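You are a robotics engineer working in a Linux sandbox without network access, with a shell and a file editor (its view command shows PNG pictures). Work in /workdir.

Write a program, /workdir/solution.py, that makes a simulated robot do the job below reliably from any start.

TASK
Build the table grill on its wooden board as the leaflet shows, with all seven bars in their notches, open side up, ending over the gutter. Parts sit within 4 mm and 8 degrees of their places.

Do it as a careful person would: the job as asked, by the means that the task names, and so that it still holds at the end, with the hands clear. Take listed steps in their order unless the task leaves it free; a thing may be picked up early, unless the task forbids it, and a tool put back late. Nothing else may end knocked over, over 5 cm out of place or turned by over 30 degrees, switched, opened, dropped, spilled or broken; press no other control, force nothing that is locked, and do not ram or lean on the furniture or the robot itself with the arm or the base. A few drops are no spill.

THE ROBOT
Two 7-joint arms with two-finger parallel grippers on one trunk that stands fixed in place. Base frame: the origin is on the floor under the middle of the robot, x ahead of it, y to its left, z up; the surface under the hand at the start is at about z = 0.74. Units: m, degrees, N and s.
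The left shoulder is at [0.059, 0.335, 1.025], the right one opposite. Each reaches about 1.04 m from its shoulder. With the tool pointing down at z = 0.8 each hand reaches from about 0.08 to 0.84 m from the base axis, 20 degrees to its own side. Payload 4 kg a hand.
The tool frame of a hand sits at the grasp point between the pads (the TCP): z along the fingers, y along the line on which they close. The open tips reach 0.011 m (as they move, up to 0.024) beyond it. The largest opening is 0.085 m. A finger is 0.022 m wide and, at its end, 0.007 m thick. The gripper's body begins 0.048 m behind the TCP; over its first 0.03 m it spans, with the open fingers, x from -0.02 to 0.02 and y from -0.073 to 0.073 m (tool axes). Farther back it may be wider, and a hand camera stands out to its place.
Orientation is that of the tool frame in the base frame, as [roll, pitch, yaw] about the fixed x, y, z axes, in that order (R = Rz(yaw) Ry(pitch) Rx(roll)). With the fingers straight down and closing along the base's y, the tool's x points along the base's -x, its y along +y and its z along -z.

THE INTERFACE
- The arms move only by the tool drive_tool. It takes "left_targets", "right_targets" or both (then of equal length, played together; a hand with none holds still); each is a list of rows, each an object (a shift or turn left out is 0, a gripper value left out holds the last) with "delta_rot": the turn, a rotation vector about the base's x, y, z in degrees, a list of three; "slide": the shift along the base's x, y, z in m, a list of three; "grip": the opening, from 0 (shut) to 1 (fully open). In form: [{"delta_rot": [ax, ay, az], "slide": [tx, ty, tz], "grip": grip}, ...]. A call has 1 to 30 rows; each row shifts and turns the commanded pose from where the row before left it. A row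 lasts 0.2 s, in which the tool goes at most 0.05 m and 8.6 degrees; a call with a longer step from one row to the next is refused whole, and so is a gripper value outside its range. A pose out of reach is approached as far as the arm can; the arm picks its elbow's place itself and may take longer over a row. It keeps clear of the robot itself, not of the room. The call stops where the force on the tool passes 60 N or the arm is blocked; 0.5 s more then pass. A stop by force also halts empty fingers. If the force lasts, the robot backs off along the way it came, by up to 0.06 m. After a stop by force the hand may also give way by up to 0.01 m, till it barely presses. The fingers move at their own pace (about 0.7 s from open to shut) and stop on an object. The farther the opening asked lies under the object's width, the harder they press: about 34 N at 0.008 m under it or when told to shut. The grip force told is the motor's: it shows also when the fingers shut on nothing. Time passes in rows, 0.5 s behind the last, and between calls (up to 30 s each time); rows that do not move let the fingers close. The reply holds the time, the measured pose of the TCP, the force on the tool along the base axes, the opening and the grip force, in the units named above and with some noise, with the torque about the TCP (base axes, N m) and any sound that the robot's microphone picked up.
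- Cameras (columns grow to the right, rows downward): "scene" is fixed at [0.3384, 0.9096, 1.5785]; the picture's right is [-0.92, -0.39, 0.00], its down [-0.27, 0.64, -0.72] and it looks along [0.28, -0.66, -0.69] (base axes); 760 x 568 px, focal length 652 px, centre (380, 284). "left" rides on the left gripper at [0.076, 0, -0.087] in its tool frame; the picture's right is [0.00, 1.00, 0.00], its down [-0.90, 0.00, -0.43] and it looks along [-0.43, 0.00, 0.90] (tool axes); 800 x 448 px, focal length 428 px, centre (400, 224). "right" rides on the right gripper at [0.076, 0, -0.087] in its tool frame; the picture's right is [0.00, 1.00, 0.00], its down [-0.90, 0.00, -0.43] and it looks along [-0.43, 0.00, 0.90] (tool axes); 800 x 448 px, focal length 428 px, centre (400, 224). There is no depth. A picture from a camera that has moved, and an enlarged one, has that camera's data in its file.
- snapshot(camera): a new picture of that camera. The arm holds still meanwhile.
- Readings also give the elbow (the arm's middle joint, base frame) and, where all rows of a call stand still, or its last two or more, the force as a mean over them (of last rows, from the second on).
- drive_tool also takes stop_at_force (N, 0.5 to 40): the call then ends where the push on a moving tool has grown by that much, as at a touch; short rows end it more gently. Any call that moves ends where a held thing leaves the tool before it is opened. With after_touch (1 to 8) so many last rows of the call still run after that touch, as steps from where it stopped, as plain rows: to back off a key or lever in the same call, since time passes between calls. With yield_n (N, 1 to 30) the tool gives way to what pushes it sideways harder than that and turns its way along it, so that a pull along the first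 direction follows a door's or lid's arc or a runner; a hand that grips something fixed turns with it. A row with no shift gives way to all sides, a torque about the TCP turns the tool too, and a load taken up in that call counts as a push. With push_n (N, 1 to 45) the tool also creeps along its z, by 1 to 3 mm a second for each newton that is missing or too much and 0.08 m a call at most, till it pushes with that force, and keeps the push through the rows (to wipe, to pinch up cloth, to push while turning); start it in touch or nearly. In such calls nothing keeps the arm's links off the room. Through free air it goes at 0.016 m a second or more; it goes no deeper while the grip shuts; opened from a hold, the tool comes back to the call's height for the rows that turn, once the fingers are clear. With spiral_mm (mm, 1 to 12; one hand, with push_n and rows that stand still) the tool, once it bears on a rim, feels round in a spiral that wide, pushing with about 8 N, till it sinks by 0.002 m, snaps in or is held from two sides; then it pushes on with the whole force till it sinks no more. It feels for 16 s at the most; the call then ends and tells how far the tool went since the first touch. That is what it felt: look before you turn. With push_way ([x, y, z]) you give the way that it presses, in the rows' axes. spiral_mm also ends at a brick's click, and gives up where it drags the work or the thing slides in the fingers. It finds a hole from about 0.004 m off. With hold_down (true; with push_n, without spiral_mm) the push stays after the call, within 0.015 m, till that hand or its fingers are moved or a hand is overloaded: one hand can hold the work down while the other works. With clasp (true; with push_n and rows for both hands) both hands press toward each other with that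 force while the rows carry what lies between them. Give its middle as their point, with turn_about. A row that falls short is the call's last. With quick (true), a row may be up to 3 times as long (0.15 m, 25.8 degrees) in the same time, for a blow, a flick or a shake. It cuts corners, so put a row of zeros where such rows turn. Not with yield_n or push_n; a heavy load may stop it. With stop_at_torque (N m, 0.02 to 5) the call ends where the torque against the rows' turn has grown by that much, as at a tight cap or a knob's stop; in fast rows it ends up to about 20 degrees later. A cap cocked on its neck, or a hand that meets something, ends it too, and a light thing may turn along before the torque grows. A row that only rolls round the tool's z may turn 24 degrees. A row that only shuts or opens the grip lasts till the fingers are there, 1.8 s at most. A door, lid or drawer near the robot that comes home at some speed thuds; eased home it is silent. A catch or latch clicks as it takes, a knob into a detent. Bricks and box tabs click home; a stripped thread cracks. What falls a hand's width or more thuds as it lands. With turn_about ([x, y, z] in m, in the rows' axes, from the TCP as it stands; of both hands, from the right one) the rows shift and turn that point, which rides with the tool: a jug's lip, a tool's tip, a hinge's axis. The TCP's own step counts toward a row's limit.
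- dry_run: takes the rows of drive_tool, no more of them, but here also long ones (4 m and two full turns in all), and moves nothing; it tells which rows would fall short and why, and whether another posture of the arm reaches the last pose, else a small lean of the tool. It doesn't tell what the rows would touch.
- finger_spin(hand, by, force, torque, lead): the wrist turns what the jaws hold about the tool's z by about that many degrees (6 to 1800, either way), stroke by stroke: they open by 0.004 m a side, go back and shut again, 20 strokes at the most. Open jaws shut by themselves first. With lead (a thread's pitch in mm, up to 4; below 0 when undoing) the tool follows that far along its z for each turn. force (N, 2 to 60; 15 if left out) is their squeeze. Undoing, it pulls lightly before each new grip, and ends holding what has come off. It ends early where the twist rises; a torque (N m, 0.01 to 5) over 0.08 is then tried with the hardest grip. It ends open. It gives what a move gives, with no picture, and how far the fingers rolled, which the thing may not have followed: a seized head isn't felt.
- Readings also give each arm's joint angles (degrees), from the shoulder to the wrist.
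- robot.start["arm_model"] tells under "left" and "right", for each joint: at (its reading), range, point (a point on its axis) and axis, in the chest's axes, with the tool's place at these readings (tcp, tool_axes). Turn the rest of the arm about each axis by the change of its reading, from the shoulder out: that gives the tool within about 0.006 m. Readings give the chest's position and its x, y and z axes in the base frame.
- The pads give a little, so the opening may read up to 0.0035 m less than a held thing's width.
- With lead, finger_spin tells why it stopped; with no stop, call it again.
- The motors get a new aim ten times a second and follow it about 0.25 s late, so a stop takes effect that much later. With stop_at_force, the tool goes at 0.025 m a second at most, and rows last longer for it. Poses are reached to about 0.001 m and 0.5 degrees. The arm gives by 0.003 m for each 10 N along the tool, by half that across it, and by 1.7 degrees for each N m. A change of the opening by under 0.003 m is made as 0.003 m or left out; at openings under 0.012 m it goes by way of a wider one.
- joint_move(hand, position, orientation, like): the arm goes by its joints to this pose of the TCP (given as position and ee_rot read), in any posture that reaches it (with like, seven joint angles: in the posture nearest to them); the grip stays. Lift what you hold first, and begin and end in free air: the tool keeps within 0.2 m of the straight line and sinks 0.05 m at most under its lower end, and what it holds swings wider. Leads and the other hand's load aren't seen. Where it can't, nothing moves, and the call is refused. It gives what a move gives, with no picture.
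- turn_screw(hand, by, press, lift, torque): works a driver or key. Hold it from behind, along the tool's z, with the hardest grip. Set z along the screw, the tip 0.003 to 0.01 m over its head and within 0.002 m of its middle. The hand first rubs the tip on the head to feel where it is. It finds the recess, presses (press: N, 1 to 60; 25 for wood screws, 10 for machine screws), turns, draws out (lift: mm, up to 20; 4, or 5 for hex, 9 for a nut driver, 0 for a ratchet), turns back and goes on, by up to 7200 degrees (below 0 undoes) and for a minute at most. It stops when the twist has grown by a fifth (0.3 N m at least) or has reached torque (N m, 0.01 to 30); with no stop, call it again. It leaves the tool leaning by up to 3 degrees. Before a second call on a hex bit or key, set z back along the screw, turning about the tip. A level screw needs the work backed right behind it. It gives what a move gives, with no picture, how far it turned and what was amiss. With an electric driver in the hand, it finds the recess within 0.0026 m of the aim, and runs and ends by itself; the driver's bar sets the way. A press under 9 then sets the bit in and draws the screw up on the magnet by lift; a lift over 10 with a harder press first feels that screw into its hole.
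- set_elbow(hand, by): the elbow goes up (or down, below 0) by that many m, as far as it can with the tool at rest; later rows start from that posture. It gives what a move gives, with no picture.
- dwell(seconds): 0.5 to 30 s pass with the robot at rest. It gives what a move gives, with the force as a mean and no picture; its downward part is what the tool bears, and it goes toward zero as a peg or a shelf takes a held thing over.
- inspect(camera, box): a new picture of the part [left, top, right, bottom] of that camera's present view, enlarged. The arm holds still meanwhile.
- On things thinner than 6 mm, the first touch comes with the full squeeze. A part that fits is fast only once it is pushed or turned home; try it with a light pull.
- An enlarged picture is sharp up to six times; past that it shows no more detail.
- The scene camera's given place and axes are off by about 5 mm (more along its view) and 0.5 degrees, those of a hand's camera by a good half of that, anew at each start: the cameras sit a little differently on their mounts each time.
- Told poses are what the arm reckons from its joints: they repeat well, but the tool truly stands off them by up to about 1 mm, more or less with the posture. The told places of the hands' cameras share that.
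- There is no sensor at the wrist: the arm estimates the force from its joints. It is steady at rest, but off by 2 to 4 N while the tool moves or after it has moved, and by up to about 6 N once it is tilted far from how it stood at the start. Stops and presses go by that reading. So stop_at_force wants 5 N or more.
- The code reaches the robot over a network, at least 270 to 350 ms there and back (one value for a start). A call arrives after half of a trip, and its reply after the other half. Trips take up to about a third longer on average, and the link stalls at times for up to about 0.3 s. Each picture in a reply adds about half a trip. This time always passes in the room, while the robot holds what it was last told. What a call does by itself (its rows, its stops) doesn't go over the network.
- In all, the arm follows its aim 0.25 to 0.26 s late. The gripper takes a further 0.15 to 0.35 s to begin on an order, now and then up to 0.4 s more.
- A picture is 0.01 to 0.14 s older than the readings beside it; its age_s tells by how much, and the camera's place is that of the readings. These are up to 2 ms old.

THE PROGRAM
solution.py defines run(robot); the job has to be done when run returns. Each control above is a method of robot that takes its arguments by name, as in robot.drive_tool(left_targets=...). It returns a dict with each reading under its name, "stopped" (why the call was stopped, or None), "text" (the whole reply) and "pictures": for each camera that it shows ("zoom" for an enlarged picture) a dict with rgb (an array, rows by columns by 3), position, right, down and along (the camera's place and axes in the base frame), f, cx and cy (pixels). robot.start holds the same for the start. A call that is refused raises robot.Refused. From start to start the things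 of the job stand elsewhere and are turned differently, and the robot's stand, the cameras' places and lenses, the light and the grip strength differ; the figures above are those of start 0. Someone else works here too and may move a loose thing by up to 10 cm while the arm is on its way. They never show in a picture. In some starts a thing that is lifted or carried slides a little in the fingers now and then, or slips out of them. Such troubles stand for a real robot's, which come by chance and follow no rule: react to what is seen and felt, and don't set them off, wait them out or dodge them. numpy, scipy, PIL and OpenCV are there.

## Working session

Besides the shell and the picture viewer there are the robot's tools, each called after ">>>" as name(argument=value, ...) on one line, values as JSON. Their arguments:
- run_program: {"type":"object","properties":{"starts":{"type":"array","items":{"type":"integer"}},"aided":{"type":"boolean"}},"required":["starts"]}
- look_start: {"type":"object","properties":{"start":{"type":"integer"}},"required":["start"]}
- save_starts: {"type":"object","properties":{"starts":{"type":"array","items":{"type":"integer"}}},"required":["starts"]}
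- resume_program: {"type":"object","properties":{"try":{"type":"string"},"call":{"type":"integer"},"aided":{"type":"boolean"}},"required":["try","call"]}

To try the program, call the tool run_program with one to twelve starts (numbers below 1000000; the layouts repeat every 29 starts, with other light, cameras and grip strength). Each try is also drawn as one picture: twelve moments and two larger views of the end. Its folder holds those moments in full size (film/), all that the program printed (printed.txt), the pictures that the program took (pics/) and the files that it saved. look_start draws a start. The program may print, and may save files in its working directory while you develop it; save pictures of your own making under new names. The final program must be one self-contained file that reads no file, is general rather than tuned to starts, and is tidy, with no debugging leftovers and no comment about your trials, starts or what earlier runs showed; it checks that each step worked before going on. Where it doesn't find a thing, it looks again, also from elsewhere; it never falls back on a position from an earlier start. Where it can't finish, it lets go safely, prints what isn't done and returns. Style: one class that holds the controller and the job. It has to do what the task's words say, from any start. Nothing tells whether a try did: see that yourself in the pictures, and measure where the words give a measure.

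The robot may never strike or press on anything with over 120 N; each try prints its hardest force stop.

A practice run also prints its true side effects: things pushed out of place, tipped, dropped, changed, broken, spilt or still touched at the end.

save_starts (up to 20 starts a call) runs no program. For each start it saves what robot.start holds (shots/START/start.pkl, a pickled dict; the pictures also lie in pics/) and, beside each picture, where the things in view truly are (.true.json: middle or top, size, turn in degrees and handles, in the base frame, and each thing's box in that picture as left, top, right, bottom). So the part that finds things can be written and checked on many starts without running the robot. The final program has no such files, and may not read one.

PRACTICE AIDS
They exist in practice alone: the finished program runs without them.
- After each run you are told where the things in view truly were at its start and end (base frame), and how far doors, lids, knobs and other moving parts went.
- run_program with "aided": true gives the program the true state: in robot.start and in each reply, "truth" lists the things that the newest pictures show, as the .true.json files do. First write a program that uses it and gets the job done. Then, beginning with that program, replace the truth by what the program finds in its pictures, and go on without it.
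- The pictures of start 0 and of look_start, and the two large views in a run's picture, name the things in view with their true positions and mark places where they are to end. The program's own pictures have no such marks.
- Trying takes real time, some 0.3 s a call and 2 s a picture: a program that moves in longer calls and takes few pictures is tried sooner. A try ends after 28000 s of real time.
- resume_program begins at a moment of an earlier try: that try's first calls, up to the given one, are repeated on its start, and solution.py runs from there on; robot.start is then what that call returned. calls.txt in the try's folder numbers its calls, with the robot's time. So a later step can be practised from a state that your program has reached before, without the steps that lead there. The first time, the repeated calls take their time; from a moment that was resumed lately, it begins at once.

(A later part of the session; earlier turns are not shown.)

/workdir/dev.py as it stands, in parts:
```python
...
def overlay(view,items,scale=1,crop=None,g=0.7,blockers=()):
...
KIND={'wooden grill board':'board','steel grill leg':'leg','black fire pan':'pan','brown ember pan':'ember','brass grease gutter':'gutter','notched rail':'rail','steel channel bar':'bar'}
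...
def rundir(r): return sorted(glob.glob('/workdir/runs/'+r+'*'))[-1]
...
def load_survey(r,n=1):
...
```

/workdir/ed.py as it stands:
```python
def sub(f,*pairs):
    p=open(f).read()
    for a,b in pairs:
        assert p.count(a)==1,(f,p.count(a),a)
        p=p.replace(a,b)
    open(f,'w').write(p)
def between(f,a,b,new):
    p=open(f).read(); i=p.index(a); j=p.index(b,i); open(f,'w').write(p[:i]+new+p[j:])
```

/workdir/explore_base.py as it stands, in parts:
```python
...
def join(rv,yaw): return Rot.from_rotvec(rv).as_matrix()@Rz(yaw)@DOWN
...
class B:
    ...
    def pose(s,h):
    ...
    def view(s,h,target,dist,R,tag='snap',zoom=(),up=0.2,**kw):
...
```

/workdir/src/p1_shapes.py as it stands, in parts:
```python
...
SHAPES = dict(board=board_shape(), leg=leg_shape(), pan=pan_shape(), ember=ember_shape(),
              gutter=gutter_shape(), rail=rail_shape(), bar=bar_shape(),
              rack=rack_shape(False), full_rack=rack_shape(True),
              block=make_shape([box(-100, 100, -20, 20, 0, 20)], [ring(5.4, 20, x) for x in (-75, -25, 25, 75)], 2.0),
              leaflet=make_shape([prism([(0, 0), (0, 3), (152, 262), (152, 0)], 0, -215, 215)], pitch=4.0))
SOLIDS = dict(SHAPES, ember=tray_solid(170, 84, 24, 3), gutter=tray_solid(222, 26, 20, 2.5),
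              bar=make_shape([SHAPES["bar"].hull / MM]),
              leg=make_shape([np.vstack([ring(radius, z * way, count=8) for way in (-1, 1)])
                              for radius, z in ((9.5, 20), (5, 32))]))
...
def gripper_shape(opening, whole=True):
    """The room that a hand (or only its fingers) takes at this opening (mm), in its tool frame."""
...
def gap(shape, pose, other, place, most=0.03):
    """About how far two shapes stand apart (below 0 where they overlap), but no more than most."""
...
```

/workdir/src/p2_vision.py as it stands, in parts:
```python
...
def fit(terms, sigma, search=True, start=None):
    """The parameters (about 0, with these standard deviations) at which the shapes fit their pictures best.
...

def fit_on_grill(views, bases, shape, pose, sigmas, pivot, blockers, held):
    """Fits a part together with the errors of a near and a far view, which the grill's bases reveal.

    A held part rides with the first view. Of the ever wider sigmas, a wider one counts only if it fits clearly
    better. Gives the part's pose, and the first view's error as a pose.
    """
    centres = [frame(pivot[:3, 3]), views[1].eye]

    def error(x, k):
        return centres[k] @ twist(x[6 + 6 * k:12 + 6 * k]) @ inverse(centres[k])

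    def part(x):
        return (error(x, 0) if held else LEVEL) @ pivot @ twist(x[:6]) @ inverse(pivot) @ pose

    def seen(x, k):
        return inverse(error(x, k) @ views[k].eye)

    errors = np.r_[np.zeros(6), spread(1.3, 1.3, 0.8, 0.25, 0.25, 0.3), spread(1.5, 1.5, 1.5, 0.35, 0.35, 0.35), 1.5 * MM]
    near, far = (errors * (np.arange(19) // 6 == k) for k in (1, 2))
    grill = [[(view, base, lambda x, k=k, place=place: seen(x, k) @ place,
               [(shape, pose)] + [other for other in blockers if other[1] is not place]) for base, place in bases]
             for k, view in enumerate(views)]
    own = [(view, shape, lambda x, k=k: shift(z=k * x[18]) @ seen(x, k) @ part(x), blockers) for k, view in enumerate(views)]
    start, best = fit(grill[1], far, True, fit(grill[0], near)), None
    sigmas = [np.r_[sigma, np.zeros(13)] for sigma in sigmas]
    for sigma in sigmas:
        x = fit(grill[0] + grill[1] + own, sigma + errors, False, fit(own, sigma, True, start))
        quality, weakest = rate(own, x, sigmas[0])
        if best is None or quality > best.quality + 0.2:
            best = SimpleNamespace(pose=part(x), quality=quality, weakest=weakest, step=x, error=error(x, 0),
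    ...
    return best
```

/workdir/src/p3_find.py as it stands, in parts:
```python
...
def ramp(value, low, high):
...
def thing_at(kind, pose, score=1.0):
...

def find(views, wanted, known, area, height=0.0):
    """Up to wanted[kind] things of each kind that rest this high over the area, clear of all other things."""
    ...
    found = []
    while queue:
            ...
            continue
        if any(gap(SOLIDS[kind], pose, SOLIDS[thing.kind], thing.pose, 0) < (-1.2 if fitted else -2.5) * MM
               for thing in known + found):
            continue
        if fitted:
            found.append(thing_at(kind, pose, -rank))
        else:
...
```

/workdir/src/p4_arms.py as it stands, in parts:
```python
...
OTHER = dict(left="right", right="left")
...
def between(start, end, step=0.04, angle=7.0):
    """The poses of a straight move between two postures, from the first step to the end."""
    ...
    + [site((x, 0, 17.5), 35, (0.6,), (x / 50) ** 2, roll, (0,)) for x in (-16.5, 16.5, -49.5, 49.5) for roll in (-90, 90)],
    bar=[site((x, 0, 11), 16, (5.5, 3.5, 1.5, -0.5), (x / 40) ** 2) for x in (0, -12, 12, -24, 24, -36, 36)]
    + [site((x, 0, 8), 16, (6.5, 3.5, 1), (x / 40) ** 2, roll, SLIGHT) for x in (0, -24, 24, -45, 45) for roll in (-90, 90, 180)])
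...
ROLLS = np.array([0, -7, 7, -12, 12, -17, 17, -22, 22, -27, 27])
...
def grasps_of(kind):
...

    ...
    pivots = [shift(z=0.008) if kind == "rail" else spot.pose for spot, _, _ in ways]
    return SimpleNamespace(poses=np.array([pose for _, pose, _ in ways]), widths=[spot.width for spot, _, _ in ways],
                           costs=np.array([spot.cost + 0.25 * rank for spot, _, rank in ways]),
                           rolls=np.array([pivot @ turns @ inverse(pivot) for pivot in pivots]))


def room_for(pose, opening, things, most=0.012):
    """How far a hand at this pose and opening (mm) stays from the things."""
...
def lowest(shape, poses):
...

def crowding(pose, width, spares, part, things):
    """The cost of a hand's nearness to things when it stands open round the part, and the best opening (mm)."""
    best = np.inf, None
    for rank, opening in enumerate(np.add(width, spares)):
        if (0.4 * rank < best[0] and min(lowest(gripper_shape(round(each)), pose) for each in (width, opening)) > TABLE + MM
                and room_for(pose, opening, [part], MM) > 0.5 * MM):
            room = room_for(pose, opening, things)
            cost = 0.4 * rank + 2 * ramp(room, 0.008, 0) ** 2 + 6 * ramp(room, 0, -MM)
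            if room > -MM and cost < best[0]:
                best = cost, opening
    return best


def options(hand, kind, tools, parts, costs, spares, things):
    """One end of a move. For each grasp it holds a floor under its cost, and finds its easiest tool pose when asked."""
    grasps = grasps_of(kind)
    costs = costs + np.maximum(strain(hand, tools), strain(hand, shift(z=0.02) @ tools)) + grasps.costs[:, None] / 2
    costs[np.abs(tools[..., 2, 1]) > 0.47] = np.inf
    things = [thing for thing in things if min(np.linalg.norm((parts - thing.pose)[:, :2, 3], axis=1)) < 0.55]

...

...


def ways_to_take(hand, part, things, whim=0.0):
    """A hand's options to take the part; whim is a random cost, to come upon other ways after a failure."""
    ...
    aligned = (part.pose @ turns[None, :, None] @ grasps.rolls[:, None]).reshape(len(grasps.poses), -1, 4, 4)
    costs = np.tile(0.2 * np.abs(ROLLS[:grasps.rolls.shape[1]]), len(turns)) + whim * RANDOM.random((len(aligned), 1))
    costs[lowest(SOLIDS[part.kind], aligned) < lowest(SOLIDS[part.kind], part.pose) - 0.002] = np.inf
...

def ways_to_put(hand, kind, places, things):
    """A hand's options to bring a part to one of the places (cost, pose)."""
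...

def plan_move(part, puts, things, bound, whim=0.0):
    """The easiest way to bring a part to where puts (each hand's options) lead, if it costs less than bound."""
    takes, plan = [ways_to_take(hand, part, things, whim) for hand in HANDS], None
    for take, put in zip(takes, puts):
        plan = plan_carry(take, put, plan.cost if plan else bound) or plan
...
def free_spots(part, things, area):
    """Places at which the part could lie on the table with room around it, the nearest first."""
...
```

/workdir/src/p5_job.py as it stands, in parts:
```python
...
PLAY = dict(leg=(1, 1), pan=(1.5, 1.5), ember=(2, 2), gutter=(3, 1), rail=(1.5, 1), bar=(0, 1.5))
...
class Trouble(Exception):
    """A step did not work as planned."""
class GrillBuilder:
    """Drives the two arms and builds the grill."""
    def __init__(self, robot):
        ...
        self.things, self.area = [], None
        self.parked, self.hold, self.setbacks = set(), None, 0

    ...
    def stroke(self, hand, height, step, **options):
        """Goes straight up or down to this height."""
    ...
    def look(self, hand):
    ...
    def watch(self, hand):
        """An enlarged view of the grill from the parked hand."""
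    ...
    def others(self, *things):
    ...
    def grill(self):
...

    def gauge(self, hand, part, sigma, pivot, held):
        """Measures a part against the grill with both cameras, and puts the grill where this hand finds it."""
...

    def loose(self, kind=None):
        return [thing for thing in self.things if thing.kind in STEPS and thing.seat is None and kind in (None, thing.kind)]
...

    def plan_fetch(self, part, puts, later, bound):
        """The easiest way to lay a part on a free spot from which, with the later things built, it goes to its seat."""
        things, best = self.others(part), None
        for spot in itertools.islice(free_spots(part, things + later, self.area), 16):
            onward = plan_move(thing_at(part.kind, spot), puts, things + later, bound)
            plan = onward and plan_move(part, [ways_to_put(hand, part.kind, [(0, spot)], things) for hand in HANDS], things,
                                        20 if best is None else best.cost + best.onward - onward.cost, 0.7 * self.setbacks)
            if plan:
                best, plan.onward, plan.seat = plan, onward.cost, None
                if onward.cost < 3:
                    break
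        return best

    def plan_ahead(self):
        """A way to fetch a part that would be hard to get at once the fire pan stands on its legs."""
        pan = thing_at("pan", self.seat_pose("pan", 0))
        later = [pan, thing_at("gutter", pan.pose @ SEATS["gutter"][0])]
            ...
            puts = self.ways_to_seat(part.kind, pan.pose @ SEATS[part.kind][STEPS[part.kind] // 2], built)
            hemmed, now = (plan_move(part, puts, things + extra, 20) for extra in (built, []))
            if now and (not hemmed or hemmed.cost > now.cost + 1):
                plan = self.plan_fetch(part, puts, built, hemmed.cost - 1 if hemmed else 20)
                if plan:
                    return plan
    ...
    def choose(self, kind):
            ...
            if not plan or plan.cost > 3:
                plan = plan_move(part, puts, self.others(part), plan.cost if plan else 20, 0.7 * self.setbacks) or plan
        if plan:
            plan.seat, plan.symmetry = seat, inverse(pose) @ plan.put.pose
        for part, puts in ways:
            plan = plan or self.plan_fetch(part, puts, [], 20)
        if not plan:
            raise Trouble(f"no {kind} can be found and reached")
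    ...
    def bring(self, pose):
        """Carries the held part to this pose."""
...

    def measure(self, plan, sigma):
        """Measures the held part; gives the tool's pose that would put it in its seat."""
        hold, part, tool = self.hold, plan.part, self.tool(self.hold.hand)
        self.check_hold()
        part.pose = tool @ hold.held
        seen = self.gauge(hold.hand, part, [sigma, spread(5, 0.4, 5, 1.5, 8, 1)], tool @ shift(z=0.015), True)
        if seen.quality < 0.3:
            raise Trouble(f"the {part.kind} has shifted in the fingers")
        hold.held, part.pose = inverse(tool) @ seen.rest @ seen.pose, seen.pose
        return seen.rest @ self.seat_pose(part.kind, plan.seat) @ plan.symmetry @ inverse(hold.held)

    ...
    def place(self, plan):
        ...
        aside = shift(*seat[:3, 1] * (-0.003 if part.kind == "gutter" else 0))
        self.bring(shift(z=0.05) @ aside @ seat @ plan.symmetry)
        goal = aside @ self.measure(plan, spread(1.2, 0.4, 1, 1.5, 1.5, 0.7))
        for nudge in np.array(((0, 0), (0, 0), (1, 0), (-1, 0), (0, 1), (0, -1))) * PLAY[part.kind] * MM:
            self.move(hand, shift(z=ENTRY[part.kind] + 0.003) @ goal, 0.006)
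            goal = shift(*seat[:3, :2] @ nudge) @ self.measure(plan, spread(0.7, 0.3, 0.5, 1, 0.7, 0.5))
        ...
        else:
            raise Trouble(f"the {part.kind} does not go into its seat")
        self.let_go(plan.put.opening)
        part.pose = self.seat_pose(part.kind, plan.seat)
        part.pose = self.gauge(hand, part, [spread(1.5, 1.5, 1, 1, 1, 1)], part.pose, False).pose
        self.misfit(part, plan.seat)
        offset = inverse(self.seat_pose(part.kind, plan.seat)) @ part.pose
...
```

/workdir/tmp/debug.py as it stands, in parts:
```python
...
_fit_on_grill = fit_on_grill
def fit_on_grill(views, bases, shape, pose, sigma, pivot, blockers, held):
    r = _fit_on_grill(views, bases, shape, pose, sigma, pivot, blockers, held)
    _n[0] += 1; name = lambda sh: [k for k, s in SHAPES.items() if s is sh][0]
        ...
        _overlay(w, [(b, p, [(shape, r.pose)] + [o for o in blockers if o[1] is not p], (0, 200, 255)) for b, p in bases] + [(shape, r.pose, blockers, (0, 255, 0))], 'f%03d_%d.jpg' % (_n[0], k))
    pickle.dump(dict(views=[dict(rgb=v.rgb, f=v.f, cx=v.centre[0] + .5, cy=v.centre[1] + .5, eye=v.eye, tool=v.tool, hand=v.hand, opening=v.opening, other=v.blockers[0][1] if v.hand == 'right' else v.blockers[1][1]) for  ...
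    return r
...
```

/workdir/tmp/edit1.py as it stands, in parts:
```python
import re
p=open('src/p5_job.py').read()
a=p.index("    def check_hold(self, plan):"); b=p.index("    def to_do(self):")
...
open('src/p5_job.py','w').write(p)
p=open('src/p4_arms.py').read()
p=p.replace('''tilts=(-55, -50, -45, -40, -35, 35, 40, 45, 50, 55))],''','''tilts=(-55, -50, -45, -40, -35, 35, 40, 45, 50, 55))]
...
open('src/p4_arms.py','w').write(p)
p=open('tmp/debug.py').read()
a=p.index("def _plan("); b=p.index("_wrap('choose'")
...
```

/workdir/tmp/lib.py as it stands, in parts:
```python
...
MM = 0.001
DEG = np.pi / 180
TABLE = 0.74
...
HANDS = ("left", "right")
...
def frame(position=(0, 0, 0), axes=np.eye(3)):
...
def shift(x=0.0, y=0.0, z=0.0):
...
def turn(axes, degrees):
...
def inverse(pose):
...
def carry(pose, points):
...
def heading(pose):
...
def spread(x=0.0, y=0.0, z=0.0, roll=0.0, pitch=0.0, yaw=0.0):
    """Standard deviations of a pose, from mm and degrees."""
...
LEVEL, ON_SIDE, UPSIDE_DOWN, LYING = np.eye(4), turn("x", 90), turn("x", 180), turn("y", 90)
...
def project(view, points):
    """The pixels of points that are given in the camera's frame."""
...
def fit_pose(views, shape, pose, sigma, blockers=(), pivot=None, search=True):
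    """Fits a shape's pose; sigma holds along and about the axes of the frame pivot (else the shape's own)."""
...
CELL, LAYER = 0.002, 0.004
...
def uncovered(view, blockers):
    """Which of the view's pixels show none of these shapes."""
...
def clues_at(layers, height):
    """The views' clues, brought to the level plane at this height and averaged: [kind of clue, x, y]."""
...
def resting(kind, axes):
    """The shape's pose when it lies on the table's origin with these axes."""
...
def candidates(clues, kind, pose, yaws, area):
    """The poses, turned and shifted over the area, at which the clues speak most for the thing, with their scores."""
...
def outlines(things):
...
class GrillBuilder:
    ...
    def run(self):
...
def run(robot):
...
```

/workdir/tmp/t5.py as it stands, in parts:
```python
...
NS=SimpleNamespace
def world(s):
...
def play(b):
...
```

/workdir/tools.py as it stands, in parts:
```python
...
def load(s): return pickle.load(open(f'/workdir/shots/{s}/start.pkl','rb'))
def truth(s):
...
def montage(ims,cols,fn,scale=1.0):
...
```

```bash
cd /workdir; cat > judge.py <<'E'
"""judge.py RUN S..: true offsets of the seated parts at the end of aided runs"""
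from dev import *
import sys
for s in sys.argv[2:]:
    W=pickle.load(open(rundir(sys.argv[1]+'_start'+s)+'/world.pkl','rb')) if False else pickle.load(open(f'/workdir/runs/{sys.argv[1]}_start{s}/world.pkl','rb'))
    last={}
    for c,ts in W['truths'][-6:]:
        for k in set(t['name'] for t in ts): last[k]=[t for t in ts if t['name']==k]
    T={KIND[k]:v for k,v in last.items()}
    def P(t,k):
        M=turn('z',t['yaw']); M[:3,3]=t['centre']; return M
    b=P(T['board'][0],'board'); p=P(T['pan'][0],'pan')
    if b[0,1]<0: b=b@turn('z',180)
    if p[0,1]<0: p=p@turn('z',180)
    p=p@shift(0,0.016,0); o=lambda A,M:'(%.1f %.1f z%.0f y%.1f)'%(*(1000*(inverse(A)@M)[:2,3]),1000*M[2,3],(heading(inverse(A)@M)+45)%90-45)
    print(s,'pan',o(b,p),*[k+' '+' '.join(o(p,P(t,k)) for t in sorted(T.get(k,[]),key=lambda t:(inverse(p)@P(t,k))[0,3])) for k in ('ember','gutter','rail','bar')])
E
./py judge.py 015 4 8 9 10 12; grep -h -A1 " free q" runs/015_start*/log.txt | grep MISFIT | sed 's/.*MISFIT //; s/\] \[.*//; s/\[ */ /' | sort -k1,1 -k2,2n | awk '{a[$1]=a[$1]" "$2"/"$3} END{for(k in a) print k,a[k]}'
```

```text
4 pan (-0.0 1.0 z844 y0.0) ember (0.0 0.0 z819 y-0.0) gutter (2.0 -94.0 z841 y0.0) rail (0.0 -48.0 z851 y0.0) (0.0 48.0 z851 y0.0) bar (-99.0 -9.0 z868 y0.0) (-66.0 -8.0 z868 y0.0) (-33.0 -8.0 z868 y-0.0) (0.0 -9.0 z868 y0.0) (33.0 -8.0 z868 y0.0) (98.0 -9.0 z868 y-0.0)
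8 pan (1.3 1.0 z844 y0.0) ember (0.7 0.0 z819 y0.0) gutter (1.4 -95.0 z841 y0.0) rail (0.6 -48.0 z851 y0.0) (0.9 48.0 z851 y0.0) bar (-99.1 -8.7 z868 y0.0) (-66.1 -8.2 z868 y0.0) (-33.1 -8.6 z868 y0.0) (-0.1 -8.0 z868 y0.0) (32.9 -8.4 z868 y0.0) (65.9 -9.8 z868 y0.0)
9 pan (0.4 -1.0 z844 y0.0) ember (-0.4 0.0 z819 y0.0) gutter (1.3 -94.1 z841 y0.0) rail (-1.1 -48.0 z851 y0.0) (-0.7 49.1 z851 y0.0) bar (-99.8 -8.5 z868 y0.0) (-66.7 -7.7 z868 y0.0) (-33.7 -7.8 z868 y0.0) (0.2 -9.0 z868 y0.0) (65.3 -9.3 z868 y0.0) (513.1 -22.9 z1046 y-2.0)
10 pan (0.0 -2.0 z844 y0.0) ember (0.0 1.0 z819 y0.0) gutter (1.0 -94.0 z841 y0.0) rail (0.0 49.0 z851 y0.0) (0.0 -47.0 z851 y0.0) bar (-99.0 -8.0 z868 y0.0) (-66.0 -8.0 z868 y0.0) (-33.0 -8.0 z868 y0.0) (33.0 -8.0 z868 y-0.0) (65.0 -9.0 z868 y0.0) (99.0 -9.0 z868 y0.0)
12 pan (-0.5 1.0 z844 y0.0) ember (0.6 -0.0 z819 y0.0) gutter (0.2 -95.1 z841 y0.0) rail (-0.7 49.1 z851 y0.0) (-0.1 -47.0 z851 y0.0) bar (-98.8 -8.5 z868 y0.0) (-65.8 -8.7 z868 y0.0) (-32.7 -7.9 z868 y0.0) (-0.8 -9.0 z868 y0.0) (32.3 -8.1 z868 y0.0) (66.3 -8.3 z868 y0.0)
pan  0.4/0.2 0.5/0.4 0.6/0.2 0.7/0.1 1./0.3 1.1/0.2 1.1/0.4
leg  0.1/0.3 0.1/0.3 0.2/0.1 0.2/0.2 0.2/0.2 0.2/0.3 0.2/0.3 0.2/0.3 0.3/0. 0.3/0. 0.3/0. 0.3/0.1 0.3/0.2 0.3/0.2 0.4/0. 0.4/0. 0.4/0.1 0.4/0.4 0.5/0.1 0.5/0.1 0.5/0.1 0.5/0.3 0.5/0.3 0.6/0. 0.6/0. 0.6/0. 0.6/0.2 0.6/0.3 0.7/0.2 0.7/0.5 0.8/0.4
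rail  0.5/0.7 0.5/1. 0.6/0.4 1.1/0.4 1.2/0.4 1.2/1.2 1.2/1.2 1.5/0.6 1.6/1.8 1.7/0.9
ember  0.3/0.4 0.4/0.3 0.5/0.3 0.6/0.5 0.8/0.4 0.8/0.4 1.2/0.4
gutter  0.6/0.2 1.5/1.6 1.7/1.3 1.9/1.2 2.6/1.1
bar  0.1/0.5 0.2/0.3 0.3/0.1 0.3/0.2 0.3/0.2 0.3/0.2 0.3/0.4 0.3/1.4 0.4/0. 0.4/0.1 0.4/0.1 0.4/0.1 0.4/0.1 0.4/0.2 0.4/0.2 0.4/0.4 0.4/0.8 0.5/0.1 0.5/0.2 0.5/0.2 0.5/0.3 0.5/0.4 0.5/0.4 0.6/0.2 0.6/0.3 0.6/0.5 0.7/0.6 0.8/0.4 0.8/1.4 1.1/0.5 1.1/0.8 1.1/1.2 1.2/0.1 1.3/0.5
```

```bash
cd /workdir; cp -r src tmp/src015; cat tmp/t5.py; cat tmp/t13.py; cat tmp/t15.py
```

```text
from dev import *
import sys
NS=SimpleNamespace
def world(s):
    if os.path.exists(f'tmp/things{s}.pkl'):
        T=pickle.load(open(f'tmp/things{s}.pkl','rb')); T=[thing_at(t.kind,t.pose) for t in T if t.score>.1]; r=[t for t in T if t.kind=='full_rack'][0]; r.kind='rack'
        T+=[thing_at('rail',r.pose@shift(0,y,.008)) for y in(.024,-.024)]
    else: T=[thing_at(k,P) for k,P in true_things(s)]
    b=GrillBuilder(NS(start={})); b.things=T; B=b.one('board')
    if B.pose[0,1]<0: B.pose=B.pose@turn('z',180)
    x0=min(carry(t.pose,SHAPES[t.kind].hull)[:,0].min() for t in T)-.02
    b.area=(GRID_X[:,None]>x0)&(np.abs(GRID_Y)<.65); return b
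def tag(p):
    d=lambda w:'%s%.0f'%(w.hand[0].upper(),np.degrees(np.arccos(-w.tool[2,2])))+('r%.0f'%np.degrees(np.arcsin(w.tool[2,1])) if abs(w.tool[2,1])>.05 else '')
    return ' %s:%.1f(%s%s%s)'%(p.part.kind[0] if p.seat is not None else 'FETCH'+p.part.kind,p.cost,d(p.take),'=H=' if p.meeting is not None else '>',d(p.put))+(str(p.put.pose[:2,3].round(2))+'%.0f/%.1f'%(heading(p.put.pose),p.onward) if p.seat is None else '')
def play(b):
    out='';n=0
    while b.to_do() and n<24:
        kind=b.to_do()[0]; n+=1
        if not b.loose(kind): break
        try: p=b.choose(kind)
        except Trouble:
            t=b.loose(kind)[0]; out+=f' {kind}:NONE{t.pose[:2,3].round(2)}h{heading(t.pose):.0f}'; seat=b.next_seat(kind); t.pose=b.seat_pose(kind,seat); t.seat=seat; continue
        out+=tag(p)
        if p.seat is None: p.part.pose=p.put.pose
        else: p.part.pose=b.seat_pose(kind,p.seat); p.part.seat=p.seat
    return out
if __name__=='__main__':
  for s in map(int,sys.argv[1:]):
    b=world(s); B=b.one('board').pose; t0=time.time()
    print(f'{s} board {B[:2,3].round(2)} {heading(B):.0f}:'+play(b),'t %.0f'%(time.time()-t0),flush=True)
from t5 import *
b=world(5); t0=time.time(); out=''
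for _ in range(5):
    p=b.choose('leg'); out+=tag(p); print(p.take.opening,fmt(p.take.tool),time.time()-t0)
    if p.seat is None: p.part.pose=p.put.pose
    else: p.part.pose=b.seat_pose('leg',p.seat); p.part.seat=p.seat
print(out)
from t5 import *
views=survey_views('006_start5')
for v in views: v.clues=clue_maps(v)
W=pickle.load(open('runs/014_start5/world.pkl','rb')); b=world(5)
known=[t for t in b.things if t.kind!='leg']; area=table_area(views)
layers=[(v,v.clues,uncovered(v,outlines(known))) for v in views]
clues=lru_cache(None)(lambda l:clues_at(layers,TABLE+LAYER*l))
for sc,P in candidates(clues,'leg',resting('leg',LYING),range(0,180,10),area)[:8]:
    r=fit_pose(views,SHAPES['leg'],P,spread(3,3,yaw=2),outlines(known),frame(P[:3,3]))
    print('%.2f'%sc,P[:2,3].round(3),P[:2,2].round(2),'gap %.1f'%(1e3*min(gap(SOLIDS['leg'],P,SOLIDS[t.kind],t.pose) for t in known)),'q %.2f'%r.quality,r.pose[:2,3].round(4),r.pose[:2,2].round(2),'gap %.1f'%(1e3*min(gap(SOLIDS['leg'],r.pose,SOLIDS[t.kind],t.pose) for t in known)))
leg=[t for t in b.loose('leg') if t.pose[2,3]<.76][0]; ims=[]
for v in views:
    c=project(v,carry(inverse(v.eye),leg.pose[:3,3]))
    if (c>40).all() and (c<v.size-40).all():
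        x,y=c.astype(int); o=overlay(v,[(SHAPES['leg'],leg.pose)],3,blockers=outlines(known)); ims+=[cv2.resize(v.rgb[y-40:y+40,max(x-50,0):x+50],None,fx=3,fy=3,interpolation=cv2.INTER_CUBIC),o[3*y-120:3*y+120,max(3*x-150,0):3*x+150]]
montage(ims,4,'tmp/m1.png',1)
```

```bash
cd /workdir; cat > tmp/t16.py <<'E'
from dev import *
print([t for t in truth(5) if 'leg' in t['name'] and t['centre'][2]<.76])
ims=[]
for n in range(1,6):
    try: S=load_survey('015_start5',n)
    except Exception as e: break
    known=[t for t in S.things if not(t.kind=='leg' and t.seat is None)]
    layers=[(v,v.clues,uncovered(v,outlines(known))) for v in S.views]
    clues=lru_cache(None)(lambda l:clues_at(layers,TABLE+LAYER*l))
    print(n,[(t.pose[:3,3].round(3),round(t.score,2)) for t in S.things if t.kind=='leg' and t.seat is None])
    for sc,P in [c for c in candidates(clues,'leg',resting('leg',LYING),range(0,180,10),S.area) if np.linalg.norm(c[1][:2,3]-(.503,.107))<.03][:3]:
        r=fit_pose(S.views,SHAPES['leg'],P,spread(3,3,yaw=4),outlines(known),frame(P[:3,3]))
        g=lambda P:min((round(1e3*gap(SOLIDS['leg'],P,SOLIDS[t.kind],t.pose),1),t.kind) for t in known)
        print('  %.2f'%sc,P[:2,3].round(3),'%.0f'%np.degrees(np.arctan2(P[1,2],P[0,2])),g(P),'q %.2f'%r.quality,r.pose[:2,3].round(4),'%.0f'%np.degrees(np.arctan2(r.pose[1,2],r.pose[0,2])),g(r.pose))
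        if n==1 and not ims:
          for v in S.views:
            c=project(v,carry(inverse(v.eye),r.pose[:3,3]))
            if (c>50).all() and (c<v.size-50).all():
                x,y=c.astype(int); o=overlay(v,[(SHAPES['leg'],r.pose)]+outlines(known),3); ims+=[cv2.resize(v.rgb[y-50:y+50,max(x-50,0):x+50],None,fx=3,fy=3,interpolation=cv2.INTER_CUBIC),o[3*y-150:3*y+150,max(3*x-150,0):3*x+150]]
montage(ims,4,'tmp/m1.png',1)
E
./py tmp/t16.py
```

```text
[{'name': 'steel grill leg', 'centre': [0.503, 0.107, 0.749], 'size': [0.019, 0.019, 0.064], 'yaw': -143.0, 'tilt': 90, 'foot_top_z': [0.736, 0.762], 'box': [281, 217, 310, 232]}]
1 [(array([0.422, 0.065, 0.772]), np.float64(0.59)), (array([ 0.648, -0.139,  0.772]), np.float64(0.54)), (array([0.645, 0.249, 0.772]), np.float64(0.53))]
  0.27 [0.504 0.108] 120 (np.float64(3.5), 'block') q 0.65 [0.5026 0.1074] 127 (np.float64(-0.8), 'block')
  0.07 [0.494 0.086] 40 (np.float64(-9.9), 'block') q 0.13 [0.4951 0.0844] 37 (np.float64(-9.9), 'block')
2 [(array([0.502, 0.108, 0.75 ]), np.float64(0.24))]
  0.24 [0.504 0.108] 120 (np.float64(3.4), 'block') q 0.62 [0.502  0.1076] 127 (np.float64(-1.4), 'block')
3 [(array([0.503, 0.107, 0.75 ]), np.float64(0.25))]
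  0.25 [0.504 0.11 ] 120 (np.float64(3.4), 'block') q 0.70 [0.5025 0.1072] 126 (np.float64(-0.9), 'block')
  0.07 [0.492 0.086] 40 (np.float64(-9.9), 'block') q 0.14 [0.4928 0.0859] 38 (np.float64(-9.9), 'block')
4 [(array([0.502, 0.107, 0.75 ]), np.float64(0.27))]
  0.27 [0.502 0.106] 120 (np.float64(1.1), 'block') q 0.62 [0.5024 0.1067] 127 (np.float64(-1.3), 'block')
  0.07 [0.492 0.088] 40 (np.float64(-9.9), 'block') q 0.14 [0.4916 0.0848] 35 (np.float64(-9.9), 'block')
5 []
  0.23 [0.504 0.108] 120 (np.float64(2.9), 'block') q 0.62 [0.5022 0.1075] 127 (np.float64(-1.8), 'block')
  0.07 [0.494 0.086] 40 (np.float64(-9.9), 'block') q 0.11 [0.4942 0.0806] 35 (np.float64(-9.9), 'block')
```

View /workdir/tmp/m1.png

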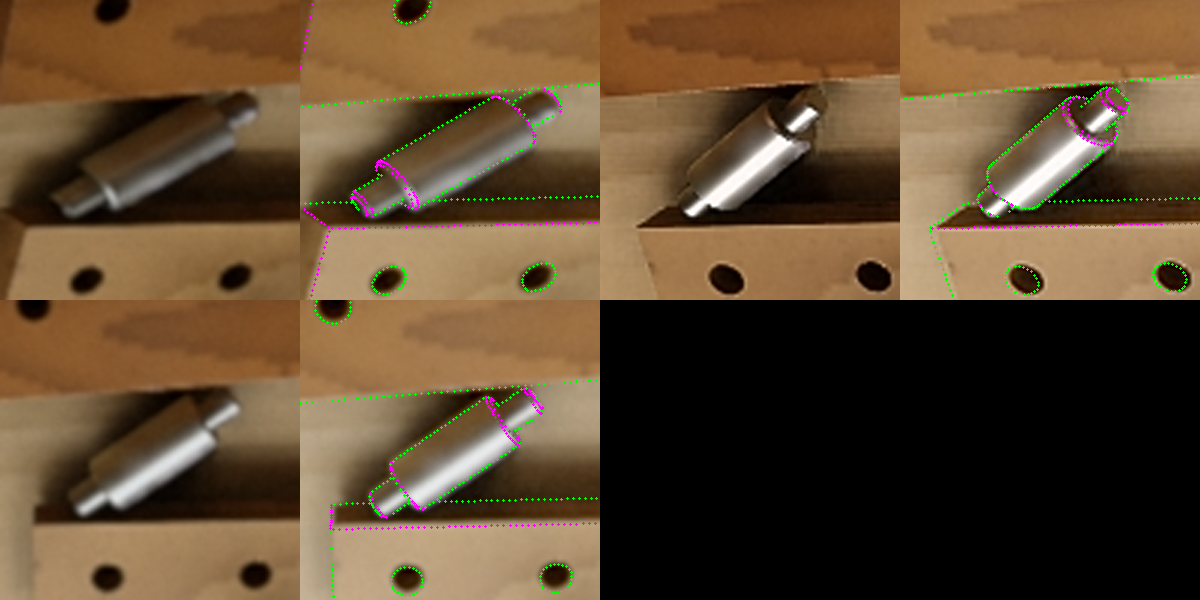

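```bash
cd /workdir; cat > tmp/e2.py <<'E'
from ed import *
sub('src/p3_find.py',
("""        if any(gap(SOLIDS[kind], pose, SOLIDS[thing.kind], thing.pose, 0) < (-1.2 if fitted else -2.5) * MM
               for thing in known + found):
            continue
""","""        if overlaps(kind, pose, known + found, 0 if fitted else 1.3):
            continue
"""),
("""def find(views""",'''def overlaps(kind, pose, things, slack=0.0):
    """Whether a thing at this pose would reach into one of the things, by more than errors (and slack, in mm) explain."""
    return any(gap(SOLIDS[kind], pose, SOLIDS[thing.kind], thing.pose, 0) / MM + slack
               < (-1.2 if thing.kind in ("pan", "ember", "gutter", "rail", "leaflet") else -3) for thing in things)


def find(views'''))
sub('src/p4_arms.py',
("for x in (0, -12, 12, -24, 24, -36, 36)]","for x in (0, -12, 12, -24, 24, -36, 36, -50, 50, -64, 64)]"),
("""    return SimpleNamespace(poses=np.array([pose for _, pose, _ in ways]), widths=[spot.width for spot, _, _ in ways],
                           costs=np.array([spot.cost + 0.25 * rank for spot, _, rank in ways]),
                           rolls=np.array([pivot @ turns @ inverse(pivot) for pivot in pivots]))
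""","""    spare = np.array([(spot.bites[rank] - min(spot.bites)) / spot.width for spot, _, rank in ways])
    angles = np.abs(ROLLS[:len(turns)])
    return SimpleNamespace(poses=np.array([pose for _, pose, _ in ways]), widths=[spot.width for spot, _, _ in ways],
                           costs=np.array([spot.cost + 0.25 * rank for spot, _, rank in ways]),
                           rolls=np.array([pivot @ turns @ inverse(pivot) for pivot in pivots]),
                           roll_costs=np.where(np.sin(angles * DEG) / 2 <= spare[:, None], 0.2 * angles, np.inf))
"""),
("    costs = np.tile(0.2 * np.abs(ROLLS[:grasps.rolls.shape[1]]), len(turns)) +","    costs = np.tile(grasps.roll_costs, len(turns)) +"))
between('src/p4_arms.py','def crowding','def options','''def crowding(pose, width, spares, part, things):
    """The cost of a hand's nearness to things as it comes down, opens and shuts round the part, and the best opening (mm)."""
    def cost_of(room):
        return 2 * ramp(room, 0.008, 0) ** 2 + 4 * max(-room / MM, 0) if room > -2.5 * MM else np.inf

    best = np.inf, None
    shut = cost_of(room_for(pose, width, things)) if lowest(gripper_shape(round(width)), pose) > TABLE + MM else np.inf
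    for rank, opening in enumerate(np.add(width, spares)):
        if (0.4 * rank + shut < best[0] and lowest(gripper_shape(round(opening)), pose) > TABLE + MM
                and room_for(pose, opening, [part], MM) > 0.5 * MM):
            cost = shut
            for rise in (0, 0.02, 0.05):
                if 0.4 * rank + cost < best[0]:
                    cost = max(cost, cost_of(room_for(shift(z=rise) @ pose, opening, things)))
            best = min(best, (0.4 * rank + cost, opening), key=lambda entry: entry[0])
    return best


''')
sub('src/p2_vision.py',
("def fit_on_grill(views, bases, shape, pose, sigmas, pivot, blockers, held):","def fit_on_grill(views, bases, shape, pose, sigmas, pivot, blockers, held, fresh):"),
("""    A held part rides with the first view. Of the ever wider sigmas, a wider one counts only if it fits clearly
    better. Gives the part's pose, and the first view's error as a pose.
""","""    A held part rides with the first view, whose error is nearly known unless it is fresh. Of the ever wider
    sigmas, a wider one counts only if it fits clearly better. Gives the part's pose and the first view's error.
"""),
("""    errors = np.r_[np.zeros(6), spread(1.3, 1.3, 0.8, 0.25, 0.25, 0.3), spread(1.5, 1.5, 1.5, 0.35, 0.35, 0.35), 1.5 * MM]
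""","""    errors = np.r_[np.zeros(6), spread(1.3, 1.3, 0.8, 0.25, 0.25, 0.3) * (1 if fresh else 0.3),
                   spread(1.5, 1.5, 1.5, 0.35, 0.35, 0.35), 1.5 * MM]
"""),
("""    start, best = fit(grill[1], far, True, fit(grill[0], near)), None
""","""    start, best = fit(grill[0] + own[1:] * held, near, fresh, fit(grill[1], far)), None
"""))
between('src/p5_job.py','    def gauge','    def loose','''    def gauge(self, hand, part, sigmas, pivot, held, skew=None):
        """Measures a part against the grill with both cameras, and puts the grill where this hand finds it.

        What is left of the hand's error comes as skew; that of an earlier gauge near by may be given.
        """
        views = [self.look(hand), self.watch(OTHER[hand])]
        known = LEVEL if skew is None else skew
        views[0].eye = inverse(known) @ views[0].eye
        bases = outlines(thing for thing in self.grill() if thing.kind in ("board", "pan") and thing is not part)
        seen = fit_on_grill(views, bases, SHAPES[part.kind], inverse(known) @ part.pose if held else part.pose, sigmas,
                            pivot, outlines(self.others(part)), held, skew is None)
        if seen.base_quality < 0.3:
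            raise Trouble("the grill is not where it was")
        back = known @ inverse(seen.error)
        level = frame(carry(back, pivot[:3, 3]) * (1, 1, 0)) @ turn("z", heading(back)) @ frame(-pivot[:3, 3] * (1, 1, 0))
        for thing in self.grill():
            thing.pose = level @ thing.pose
        seen.pose, seen.skew = level @ seen.pose, back @ inverse(level)
        return seen

''')
between('src/p5_job.py','    def plan_fetch','    def plan_ahead','''    def plan_fetch(self, part, puts, later, bound):
        """The easiest way to lay a part on a free spot from which, with the later things built, it goes to its seat."""
        things, best = self.others(part), None
        takes = [ways_to_take(hand, part, things, 0.7 * self.setbacks) for hand in HANDS]
        for spot in itertools.islice(free_spots(part, things + later, self.area), 16):
            there = thing_at(part.kind, spot)
            onward = plan_move(there, [ways_to_take(hand, there, things + later) for hand in HANDS], puts, things + later, bound)
            plan = onward and plan_move(part, takes, [ways_to_put(hand, part.kind, [(0, spot)], things) for hand in HANDS],
                                        things, bound - onward.cost)
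            if plan:
                best, bound, plan.seat = plan, plan.cost + onward.cost, None
                if onward.cost < 3:
                    break
        return best

''')
sub('src/p5_job.py',
("""            hemmed, now = (plan_move(part, puts, things + extra, 20) for extra in (built, []))
            if now and (not hemmed or hemmed.cost > now.cost + 1):
                plan = self.plan_fetch(part, puts, built, hemmed.cost - 1 if hemmed else 20)
""","""            hemmed = plan_move(part, [ways_to_take(hand, part, things + built) for hand in HANDS], puts, things + built, 20)
            if not hemmed or hemmed.cost > 3:
                plan = self.plan_fetch(part, puts, built, hemmed.cost - 1 if hemmed else 20)
"""),
("""                plan = plan_move(part, puts, self.others(part), plan.cost if plan else 20, 0.7 * self.setbacks) or plan
""","""                takes = [ways_to_take(hand, part, self.others(part), 0.7 * self.setbacks) for hand in HANDS]
                plan = plan_move(part, takes, puts, self.others(part), plan.cost if plan else 20) or plan
"""),
("""            plan = plan or self.plan_fetch(part, puts, [], 20)
""","""            if not plan or plan.seat is not None and plan.cost > 7:
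                plan = self.plan_fetch(part, puts, [], plan.cost - 2 if plan else 25) or plan
"""),
("""    def measure(self, plan, sigma):
        \"\"\"Measures the held part; gives the tool's pose that would put it in its seat.\"\"\"
""","""    def measure(self, plan, sigma, fresh=False):
        \"\"\"Measures the held part; gives the tool's pose that would put it in its seat.\"\"\"
"""),
("""tool @ shift(z=0.015), True)
        if seen.quality < 0.3:
            raise Trouble(f"the {part.kind} has shifted in the fingers")
        hold.held, part.pose = inverse(tool) @ seen.rest @ seen.pose, seen.pose
        return seen.rest @ self""","""tool @ shift(z=0.015), True,
                          None if fresh else self.skew)
        if seen.quality < 0.2:
            raise Trouble(f"the {part.kind} has shifted in the fingers")
        hold.held, part.pose, self.skew = inverse(tool) @ seen.skew @ seen.pose, seen.pose, seen.skew
        return seen.skew @ self"""),
("""        self.bring(shift(z=0.05) @ aside @ seat @ plan.symmetry)
        goal = aside @ self.measure(plan, spread(1.2, 0.4, 1, 1.5, 1.5, 0.7))
        for nudge in np.array(((0, 0), (0, 0), (1, 0), (-1, 0), (0, 1), (0, -1))) * PLAY[part.kind] * MM:
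""","""        self.bring(shift(z=0.05) @ aside @ seat @ plan.symmetry)
        for nudge in np.array(((0, 0), (0, 0), (1, 0), (-1, 0), (0, 1), (0, -1))) * PLAY[part.kind] * MM:
            goal = aside @ self.measure(plan, spread(1.2, 0.4, 1, 1.5, 1.5, 0.7), True)
"""),
("""                break
        else:
            raise Trouble(f"the {part.kind} does not go""","""                break
            self.stroke(hand, goal[2, 3] + 0.05, 0.01)
        else:
            raise Trouble(f"the {part.kind} does not go"""),
("part.pose, False).pose\n        self.misfit","part.pose, False, self.skew).pose\n        self.misfit"),
("self.parked, self.hold, self.setbacks = set(), None, 0","self.parked, self.hold, self.skew, self.setbacks = set(), None, LEVEL, 0"))
between('src/p4_arms.py','def plan_move','    for take, put in zip(takes, puts):','''def plan_move(part, takes, puts, things, bound):
    """The easiest way to move a part, with each hand's options to take and to put it, if it costs less than bound."""
    plan = None
''')
sub('tmp/debug.py',("def fit_on_grill(views, bases, shape, pose, sigma, pivot, blockers, held):\n    r = _fit_on_grill(views, bases, shape, pose, sigma, pivot, blockers, held)","def fit_on_grill(views, bases, shape, pose, sigma, pivot, blockers, held, fresh):\n    r = _fit_on_grill(views, bases, shape, pose, sigma, pivot, blockers, held, fresh)"),("held=held), open","held=held, fresh=fresh), open"))
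sub('tmp/t5.py',("'%.0f/%.1f'%(heading(p.put.pose),p.onward)","'%.0f'%(heading(p.put.pose))"))
E
PYTHONPATH=. python3 tmp/e2.py; cat > tmp/t17.py <<'E'
from t5 import *
for a in sys.argv[1:]:
    S=SimpleNamespace(**pickle.load(open(f'runs/015_start{a}/s01.pkl','rb')))
    b=GrillBuilder(NS(start={})); b.things=S.things; b.area=S.area; t0=time.time()
    if a=='5': b.things.append(thing_at('leg',shift(.5025,.1073)@turn('z',127)@resting('leg',LYING)))
    print(a,play(b),'t %.0f'%(time.time()-t0),flush=True)
E
(./py tmp/t17.py 5 2 3 4 > tmp/o1.txt 2>&1 &) ; ./py tmp/t17.py 9 8 10 12; sleep 20; cat tmp/o1.txt
```

```text
9  l:0.0(L0>L0) l:0.0(L0>L0) l:0.1(L10>L10) l:0.0(L0>L0) p:0.0(L0>L0) e:0.8(L0>L0) g:1.8(L20>L20) r:3.0(R10>R12r6) r:0.6(R0>R0) b:0.5(L0>L0) b:2.2(L0>L0) b:2.5(L0>L0) b:2.9(R10>R10) b:2.5(R0>R0) b:2.0(R0>R0) b:7.6(L50=H=R0) t 229
8  l:0.1(R10>R10) l:0.1(L10>L10) l:0.0(R0>R0) l:0.0(L0>L0) FETCHgutter:3.8(R40>R40)[0.73 0.16]180 p:1.1(L10>L10) e:0.9(L0>L0) g:2.2(L0>L0) r:3.3(R20>R21r6) r:2.7(R21r-7>R20) b:0.8(R10>R10) b:2.8(R10>R10) b:2.9(R10>R10) b:2.1(R0>R0) b:1.9(R0>R0) b:1.8(R0>R0) b:1.8(R0>R0) t 58
10  l:0.2(L20>L20) l:0.1(R10>R10) l:0.1(L10>L10) l:0.0(L0>L0) p:0.3(L0>L0) e:0.8(L0>L0) g:2.8(L20>L20) r:3.3(R20>R21r6) r:1.2(R20>R20) b:1.0(L20>L20) b:1.9(L0>L0) b:2.5(L0>L0) b:3.1(R20>R20) b:2.8(R10>R10) b:3.0(R10>R10) b:2.0(R0>R0) t 164
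Still running in the background as job /tmp/bash_jobs.1000/ac6458416cb8 (pid 6111).
```

```bash
cd /workdir; cat /tmp/bash_jobs.1000/ac6458416cb8/stdout | tail -n +4; cat /tmp/bash_jobs.1000/ac6458416cb8/rc 2>/dev/null; cat tmp/o1.txt; ps aux | grep t17 | head
```

```text
12  l:0.0(L0>L0) l:0.0(L0>L0) l:0.0(L0>L0) l:0.0(L0>L0) p:0.0(L0>L0) e:0.8(L0>L0) g:3.3(L12r-12>L0) r:3.4(R10>R12r6) r:2.7(R12r7>R10) b:2.4(L20>L20) b:2.0(L0>L0) b:2.1(L0>L0) b:2.7(R10>R10) b:2.6(R0>R0) b:2.2(R0>R0) b:1.8(R0>R0) t 129
5  l:0.1(R10>R10) l:0.0(L0>L0) l:0.1(L0>L0) FETCHleg:12.6(L0>L0)[0.58 0.24]151 l:2.1(L45>L45) p:0.7(L20>L20) e:0.9(L0>L0) g:2.4(L20>L20) r:2.5(R10>R12r6) r:1.7(R7r7>R0) b:0.6(L10>L10) b:2.6(R10>R10) b:2.3(R10>R10) b:2.2(R0>R0) b:1.8(R0>R0) b:1.8(R0>R0) b:1.8(R0>R0) t 52
2  l:0.0(R0>R0) l:0.3(R10>R10) l:0.0(R0>R0) l:0.3(R10>R10) FETCHgutter:1.1(L40>L40)[0.54 0.21]165 p:0.1(L0>L0) e:0.8(L0>L0) g:1.2(L0>L0) r:2.0(R0>R0) r:0.3(R10>R10) b:0.8(R0>R0) b:1.9(R0>R0) b:1.8(R0>R0) b:1.8(R0>R0) b:1.8(R0>R0) b:1.8(R0>R0) b:5.3(R10>R10) t 367
/workdir/tmp/t5.py:14: RuntimeWarning: invalid value encountered in arccos
  d=lambda w:'%s%.0f'%(w.hand[0].upper(),np.degrees(np.arccos(-w.tool[2,2])))+('r%.0f'%np.degrees(np.arcsin(w.tool[2,1])) if abs(w.tool[2,1])>.05 else '')
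0
5  l:0.1(R10>R10) l:0.0(L0>L0) l:0.1(L0>L0) FETCHleg:12.6(L0>L0)[0.58 0.24]151 l:2.1(L45>L45) p:0.7(L20>L20) e:0.9(L0>L0) g:2.4(L20>L20) r:2.5(R10>R12r6) r:1.7(R7r7>R0) b:0.6(L10>L10) b:2.6(R10>R10) b:2.3(R10>R10) b:2.2(R0>R0) b:1.8(R0>R0) b:1.8(R0>R0) b:1.8(R0>R0) t 52
2  l:0.0(R0>R0) l:0.3(R10>R10) l:0.0(R0>R0) l:0.3(R10>R10) FETCHgutter:1.1(L40>L40)[0.54 0.21]165 p:0.1(L0>L0) e:0.8(L0>L0) g:1.2(L0>L0) r:2.0(R0>R0) r:0.3(R10>R10) b:0.8(R0>R0) b:1.9(R0>R0) b:1.8(R0>R0) b:1.8(R0>R0) b:1.8(R0>R0) b:1.8(R0>R0) b:5.3(R10>R10) t 367
/workdir/tmp/t5.py:14: RuntimeWarning: invalid value encountered in arccos
  d=lambda w:'%s%.0f'%(w.hand[0].upper(),np.degrees(np.arccos(-w.tool[2,2])))+('r%.0f'%np.degrees(np.arcsin(w.tool[2,1])) if abs(w.tool[2,1])>.05 else '')
3  l:0.1(R10>R10) l:0.0(L0>L0) l:0.1(R10>R10) l:0.0(Lnan>L0) FETCHgutter:1.9(L40>L40)[0.62 0.19]0 p:1.0(L20>L20) e:0.8(L0>L0) g:2.2(L0>L0) r:2.1(R0>R6r6) r:0.1(R0>R0) b:2.5(R40>R40) b:2.1(R0>R0) b:1.9(R0>R0) b:1.8(R0>R0) b:1.8(R0>R0) b:3.4(R0>R0) b:1.8(R0>R0) t 283
4  l:0.1(L10>L10) l:0.2(R10>R10) l:0.0(L0>L0) l:0.0(R0>R0) FETCHgutter:5.0(R20r17>R10)[ 0.62 -0.49]165 p:1.1(L0>L0) e:0.8(L0>L0) g:1.3(R0>R0) r:2.9(R20>R21r6) r:0.7(R10>R10) b:1.9(L30>L30) b:3.0(L10>L10) b:2.7(R10>R10) b:2.4(R10>R10) b:2.4(R10>R10) b:2.0(R0>R0) b:3.9(R30>R30) t 70
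agent     6827  0.0  0.0   4320  2628 ?        S    12:32   0:00 grep t17
```

```bash
cd /workdir; cat > tmp/t18.py <<'E'
from t5 import *
import cProfile,pstats
a=sys.argv[1]
S=SimpleNamespace(**pickle.load(open(f'runs/015_start{a}/s01.pkl','rb')))
b=GrillBuilder(NS(start={})); b.things=S.things; b.area=S.area
ch=b.choose
def c(k):
    t=time.time(); p=ch(k); print(k,'%.1f'%(time.time()-t),end='; ',flush=True); return p
b.choose=c
cProfile.run('print(play(b))','tmp/prof'); pstats.Stats('tmp/prof').sort_stats('cumtime').print_stats(16)
E
timeout 500 ./py tmp/t18.py 10 | cut -c1-400
```

```text
leg 0.3; leg 0.0; leg 0.0; leg 0.0; pan 16.1; ember 0.8; gutter 5.7; rail 13.4; rail 0.2; bar 4.5; bar 4.9; bar 10.9; bar 39.7; bar 37.2; bar 22.4; bar 10.2;  l:0.2(L20>L20) l:0.1(R10>R10) l:0.1(L10>L10) l:0.0(L0>L0) p:0.3(L0>L0) e:0.8(L0>L0) g:2.8(L20>L20) r:3.3(R20>R21r6) r:1.2(R20>R20) b:1.0(L20>L20) b:1.9(L0>L0) b:2.5(L0>L0) b:3.1(R20>R20) b:2.8(R10>R10) b:3.0(R10>R10) b:2.0(R0>R0)
Thu Dec 31 13:09:55 2026    tmp/prof

         80861856 function calls in 166.344 seconds

   Ordered by: cumulative time
   List reduced from 197 to 16 due to restriction <16>

   ncalls  tottime  percall  cumtime  percall filename:lineno(function)
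        1    0.000    0.000  166.344  166.344 {built-in method builtins.exec}
        1    0.000    0.000  166.344  166.344 <string>:1(<module>)
        1    0.000    0.000  166.344  166.344 /workdir/tmp/t5.py:16(play)
       16    0.011    0.001  166.343   10.396 /workdir/tmp/t18.py:7(c)
       16    0.002    0.000  166.331   10.396 /workdir/tmp/lib.py:1330(choose)
       28    0.002    0.000  164.890    5.889 /workdir/tmp/lib.py:955(plan_move)
       56    0.060    0.001  159.864    2.855 /workdir/tmp/lib.py:904(plan_carry)
    13257    0.205    0.000  159.802    0.012 /workdir/tmp/lib.py:872(best)
    20477    0.545    0.000  159.436    0.008 /workdir/tmp/lib.py:847(crowding)
   145661    1.471    0.000  155.378    0.001 /workdir/tmp/lib.py:838(room_for)
  1996704   21.368    0.000  152.700    0.000 /workdir/tmp/lib.py:275(gap)
   453343   26.115    0.000   76.795    0.000 /workdir/tmp/lib.py:124(depth_outside)
 13639570   66.788    0.000   66.788    0.000 {method 'reduce' of 'numpy.ufunc' objects}
  6531213    2.036    0.000   49.295    0.000 {method 'max' of 'numpy.ndarray' objects}
  4008862    9.563    0.000   20.645    0.000 /workdir/tmp/lib.py:45(inverse)
```

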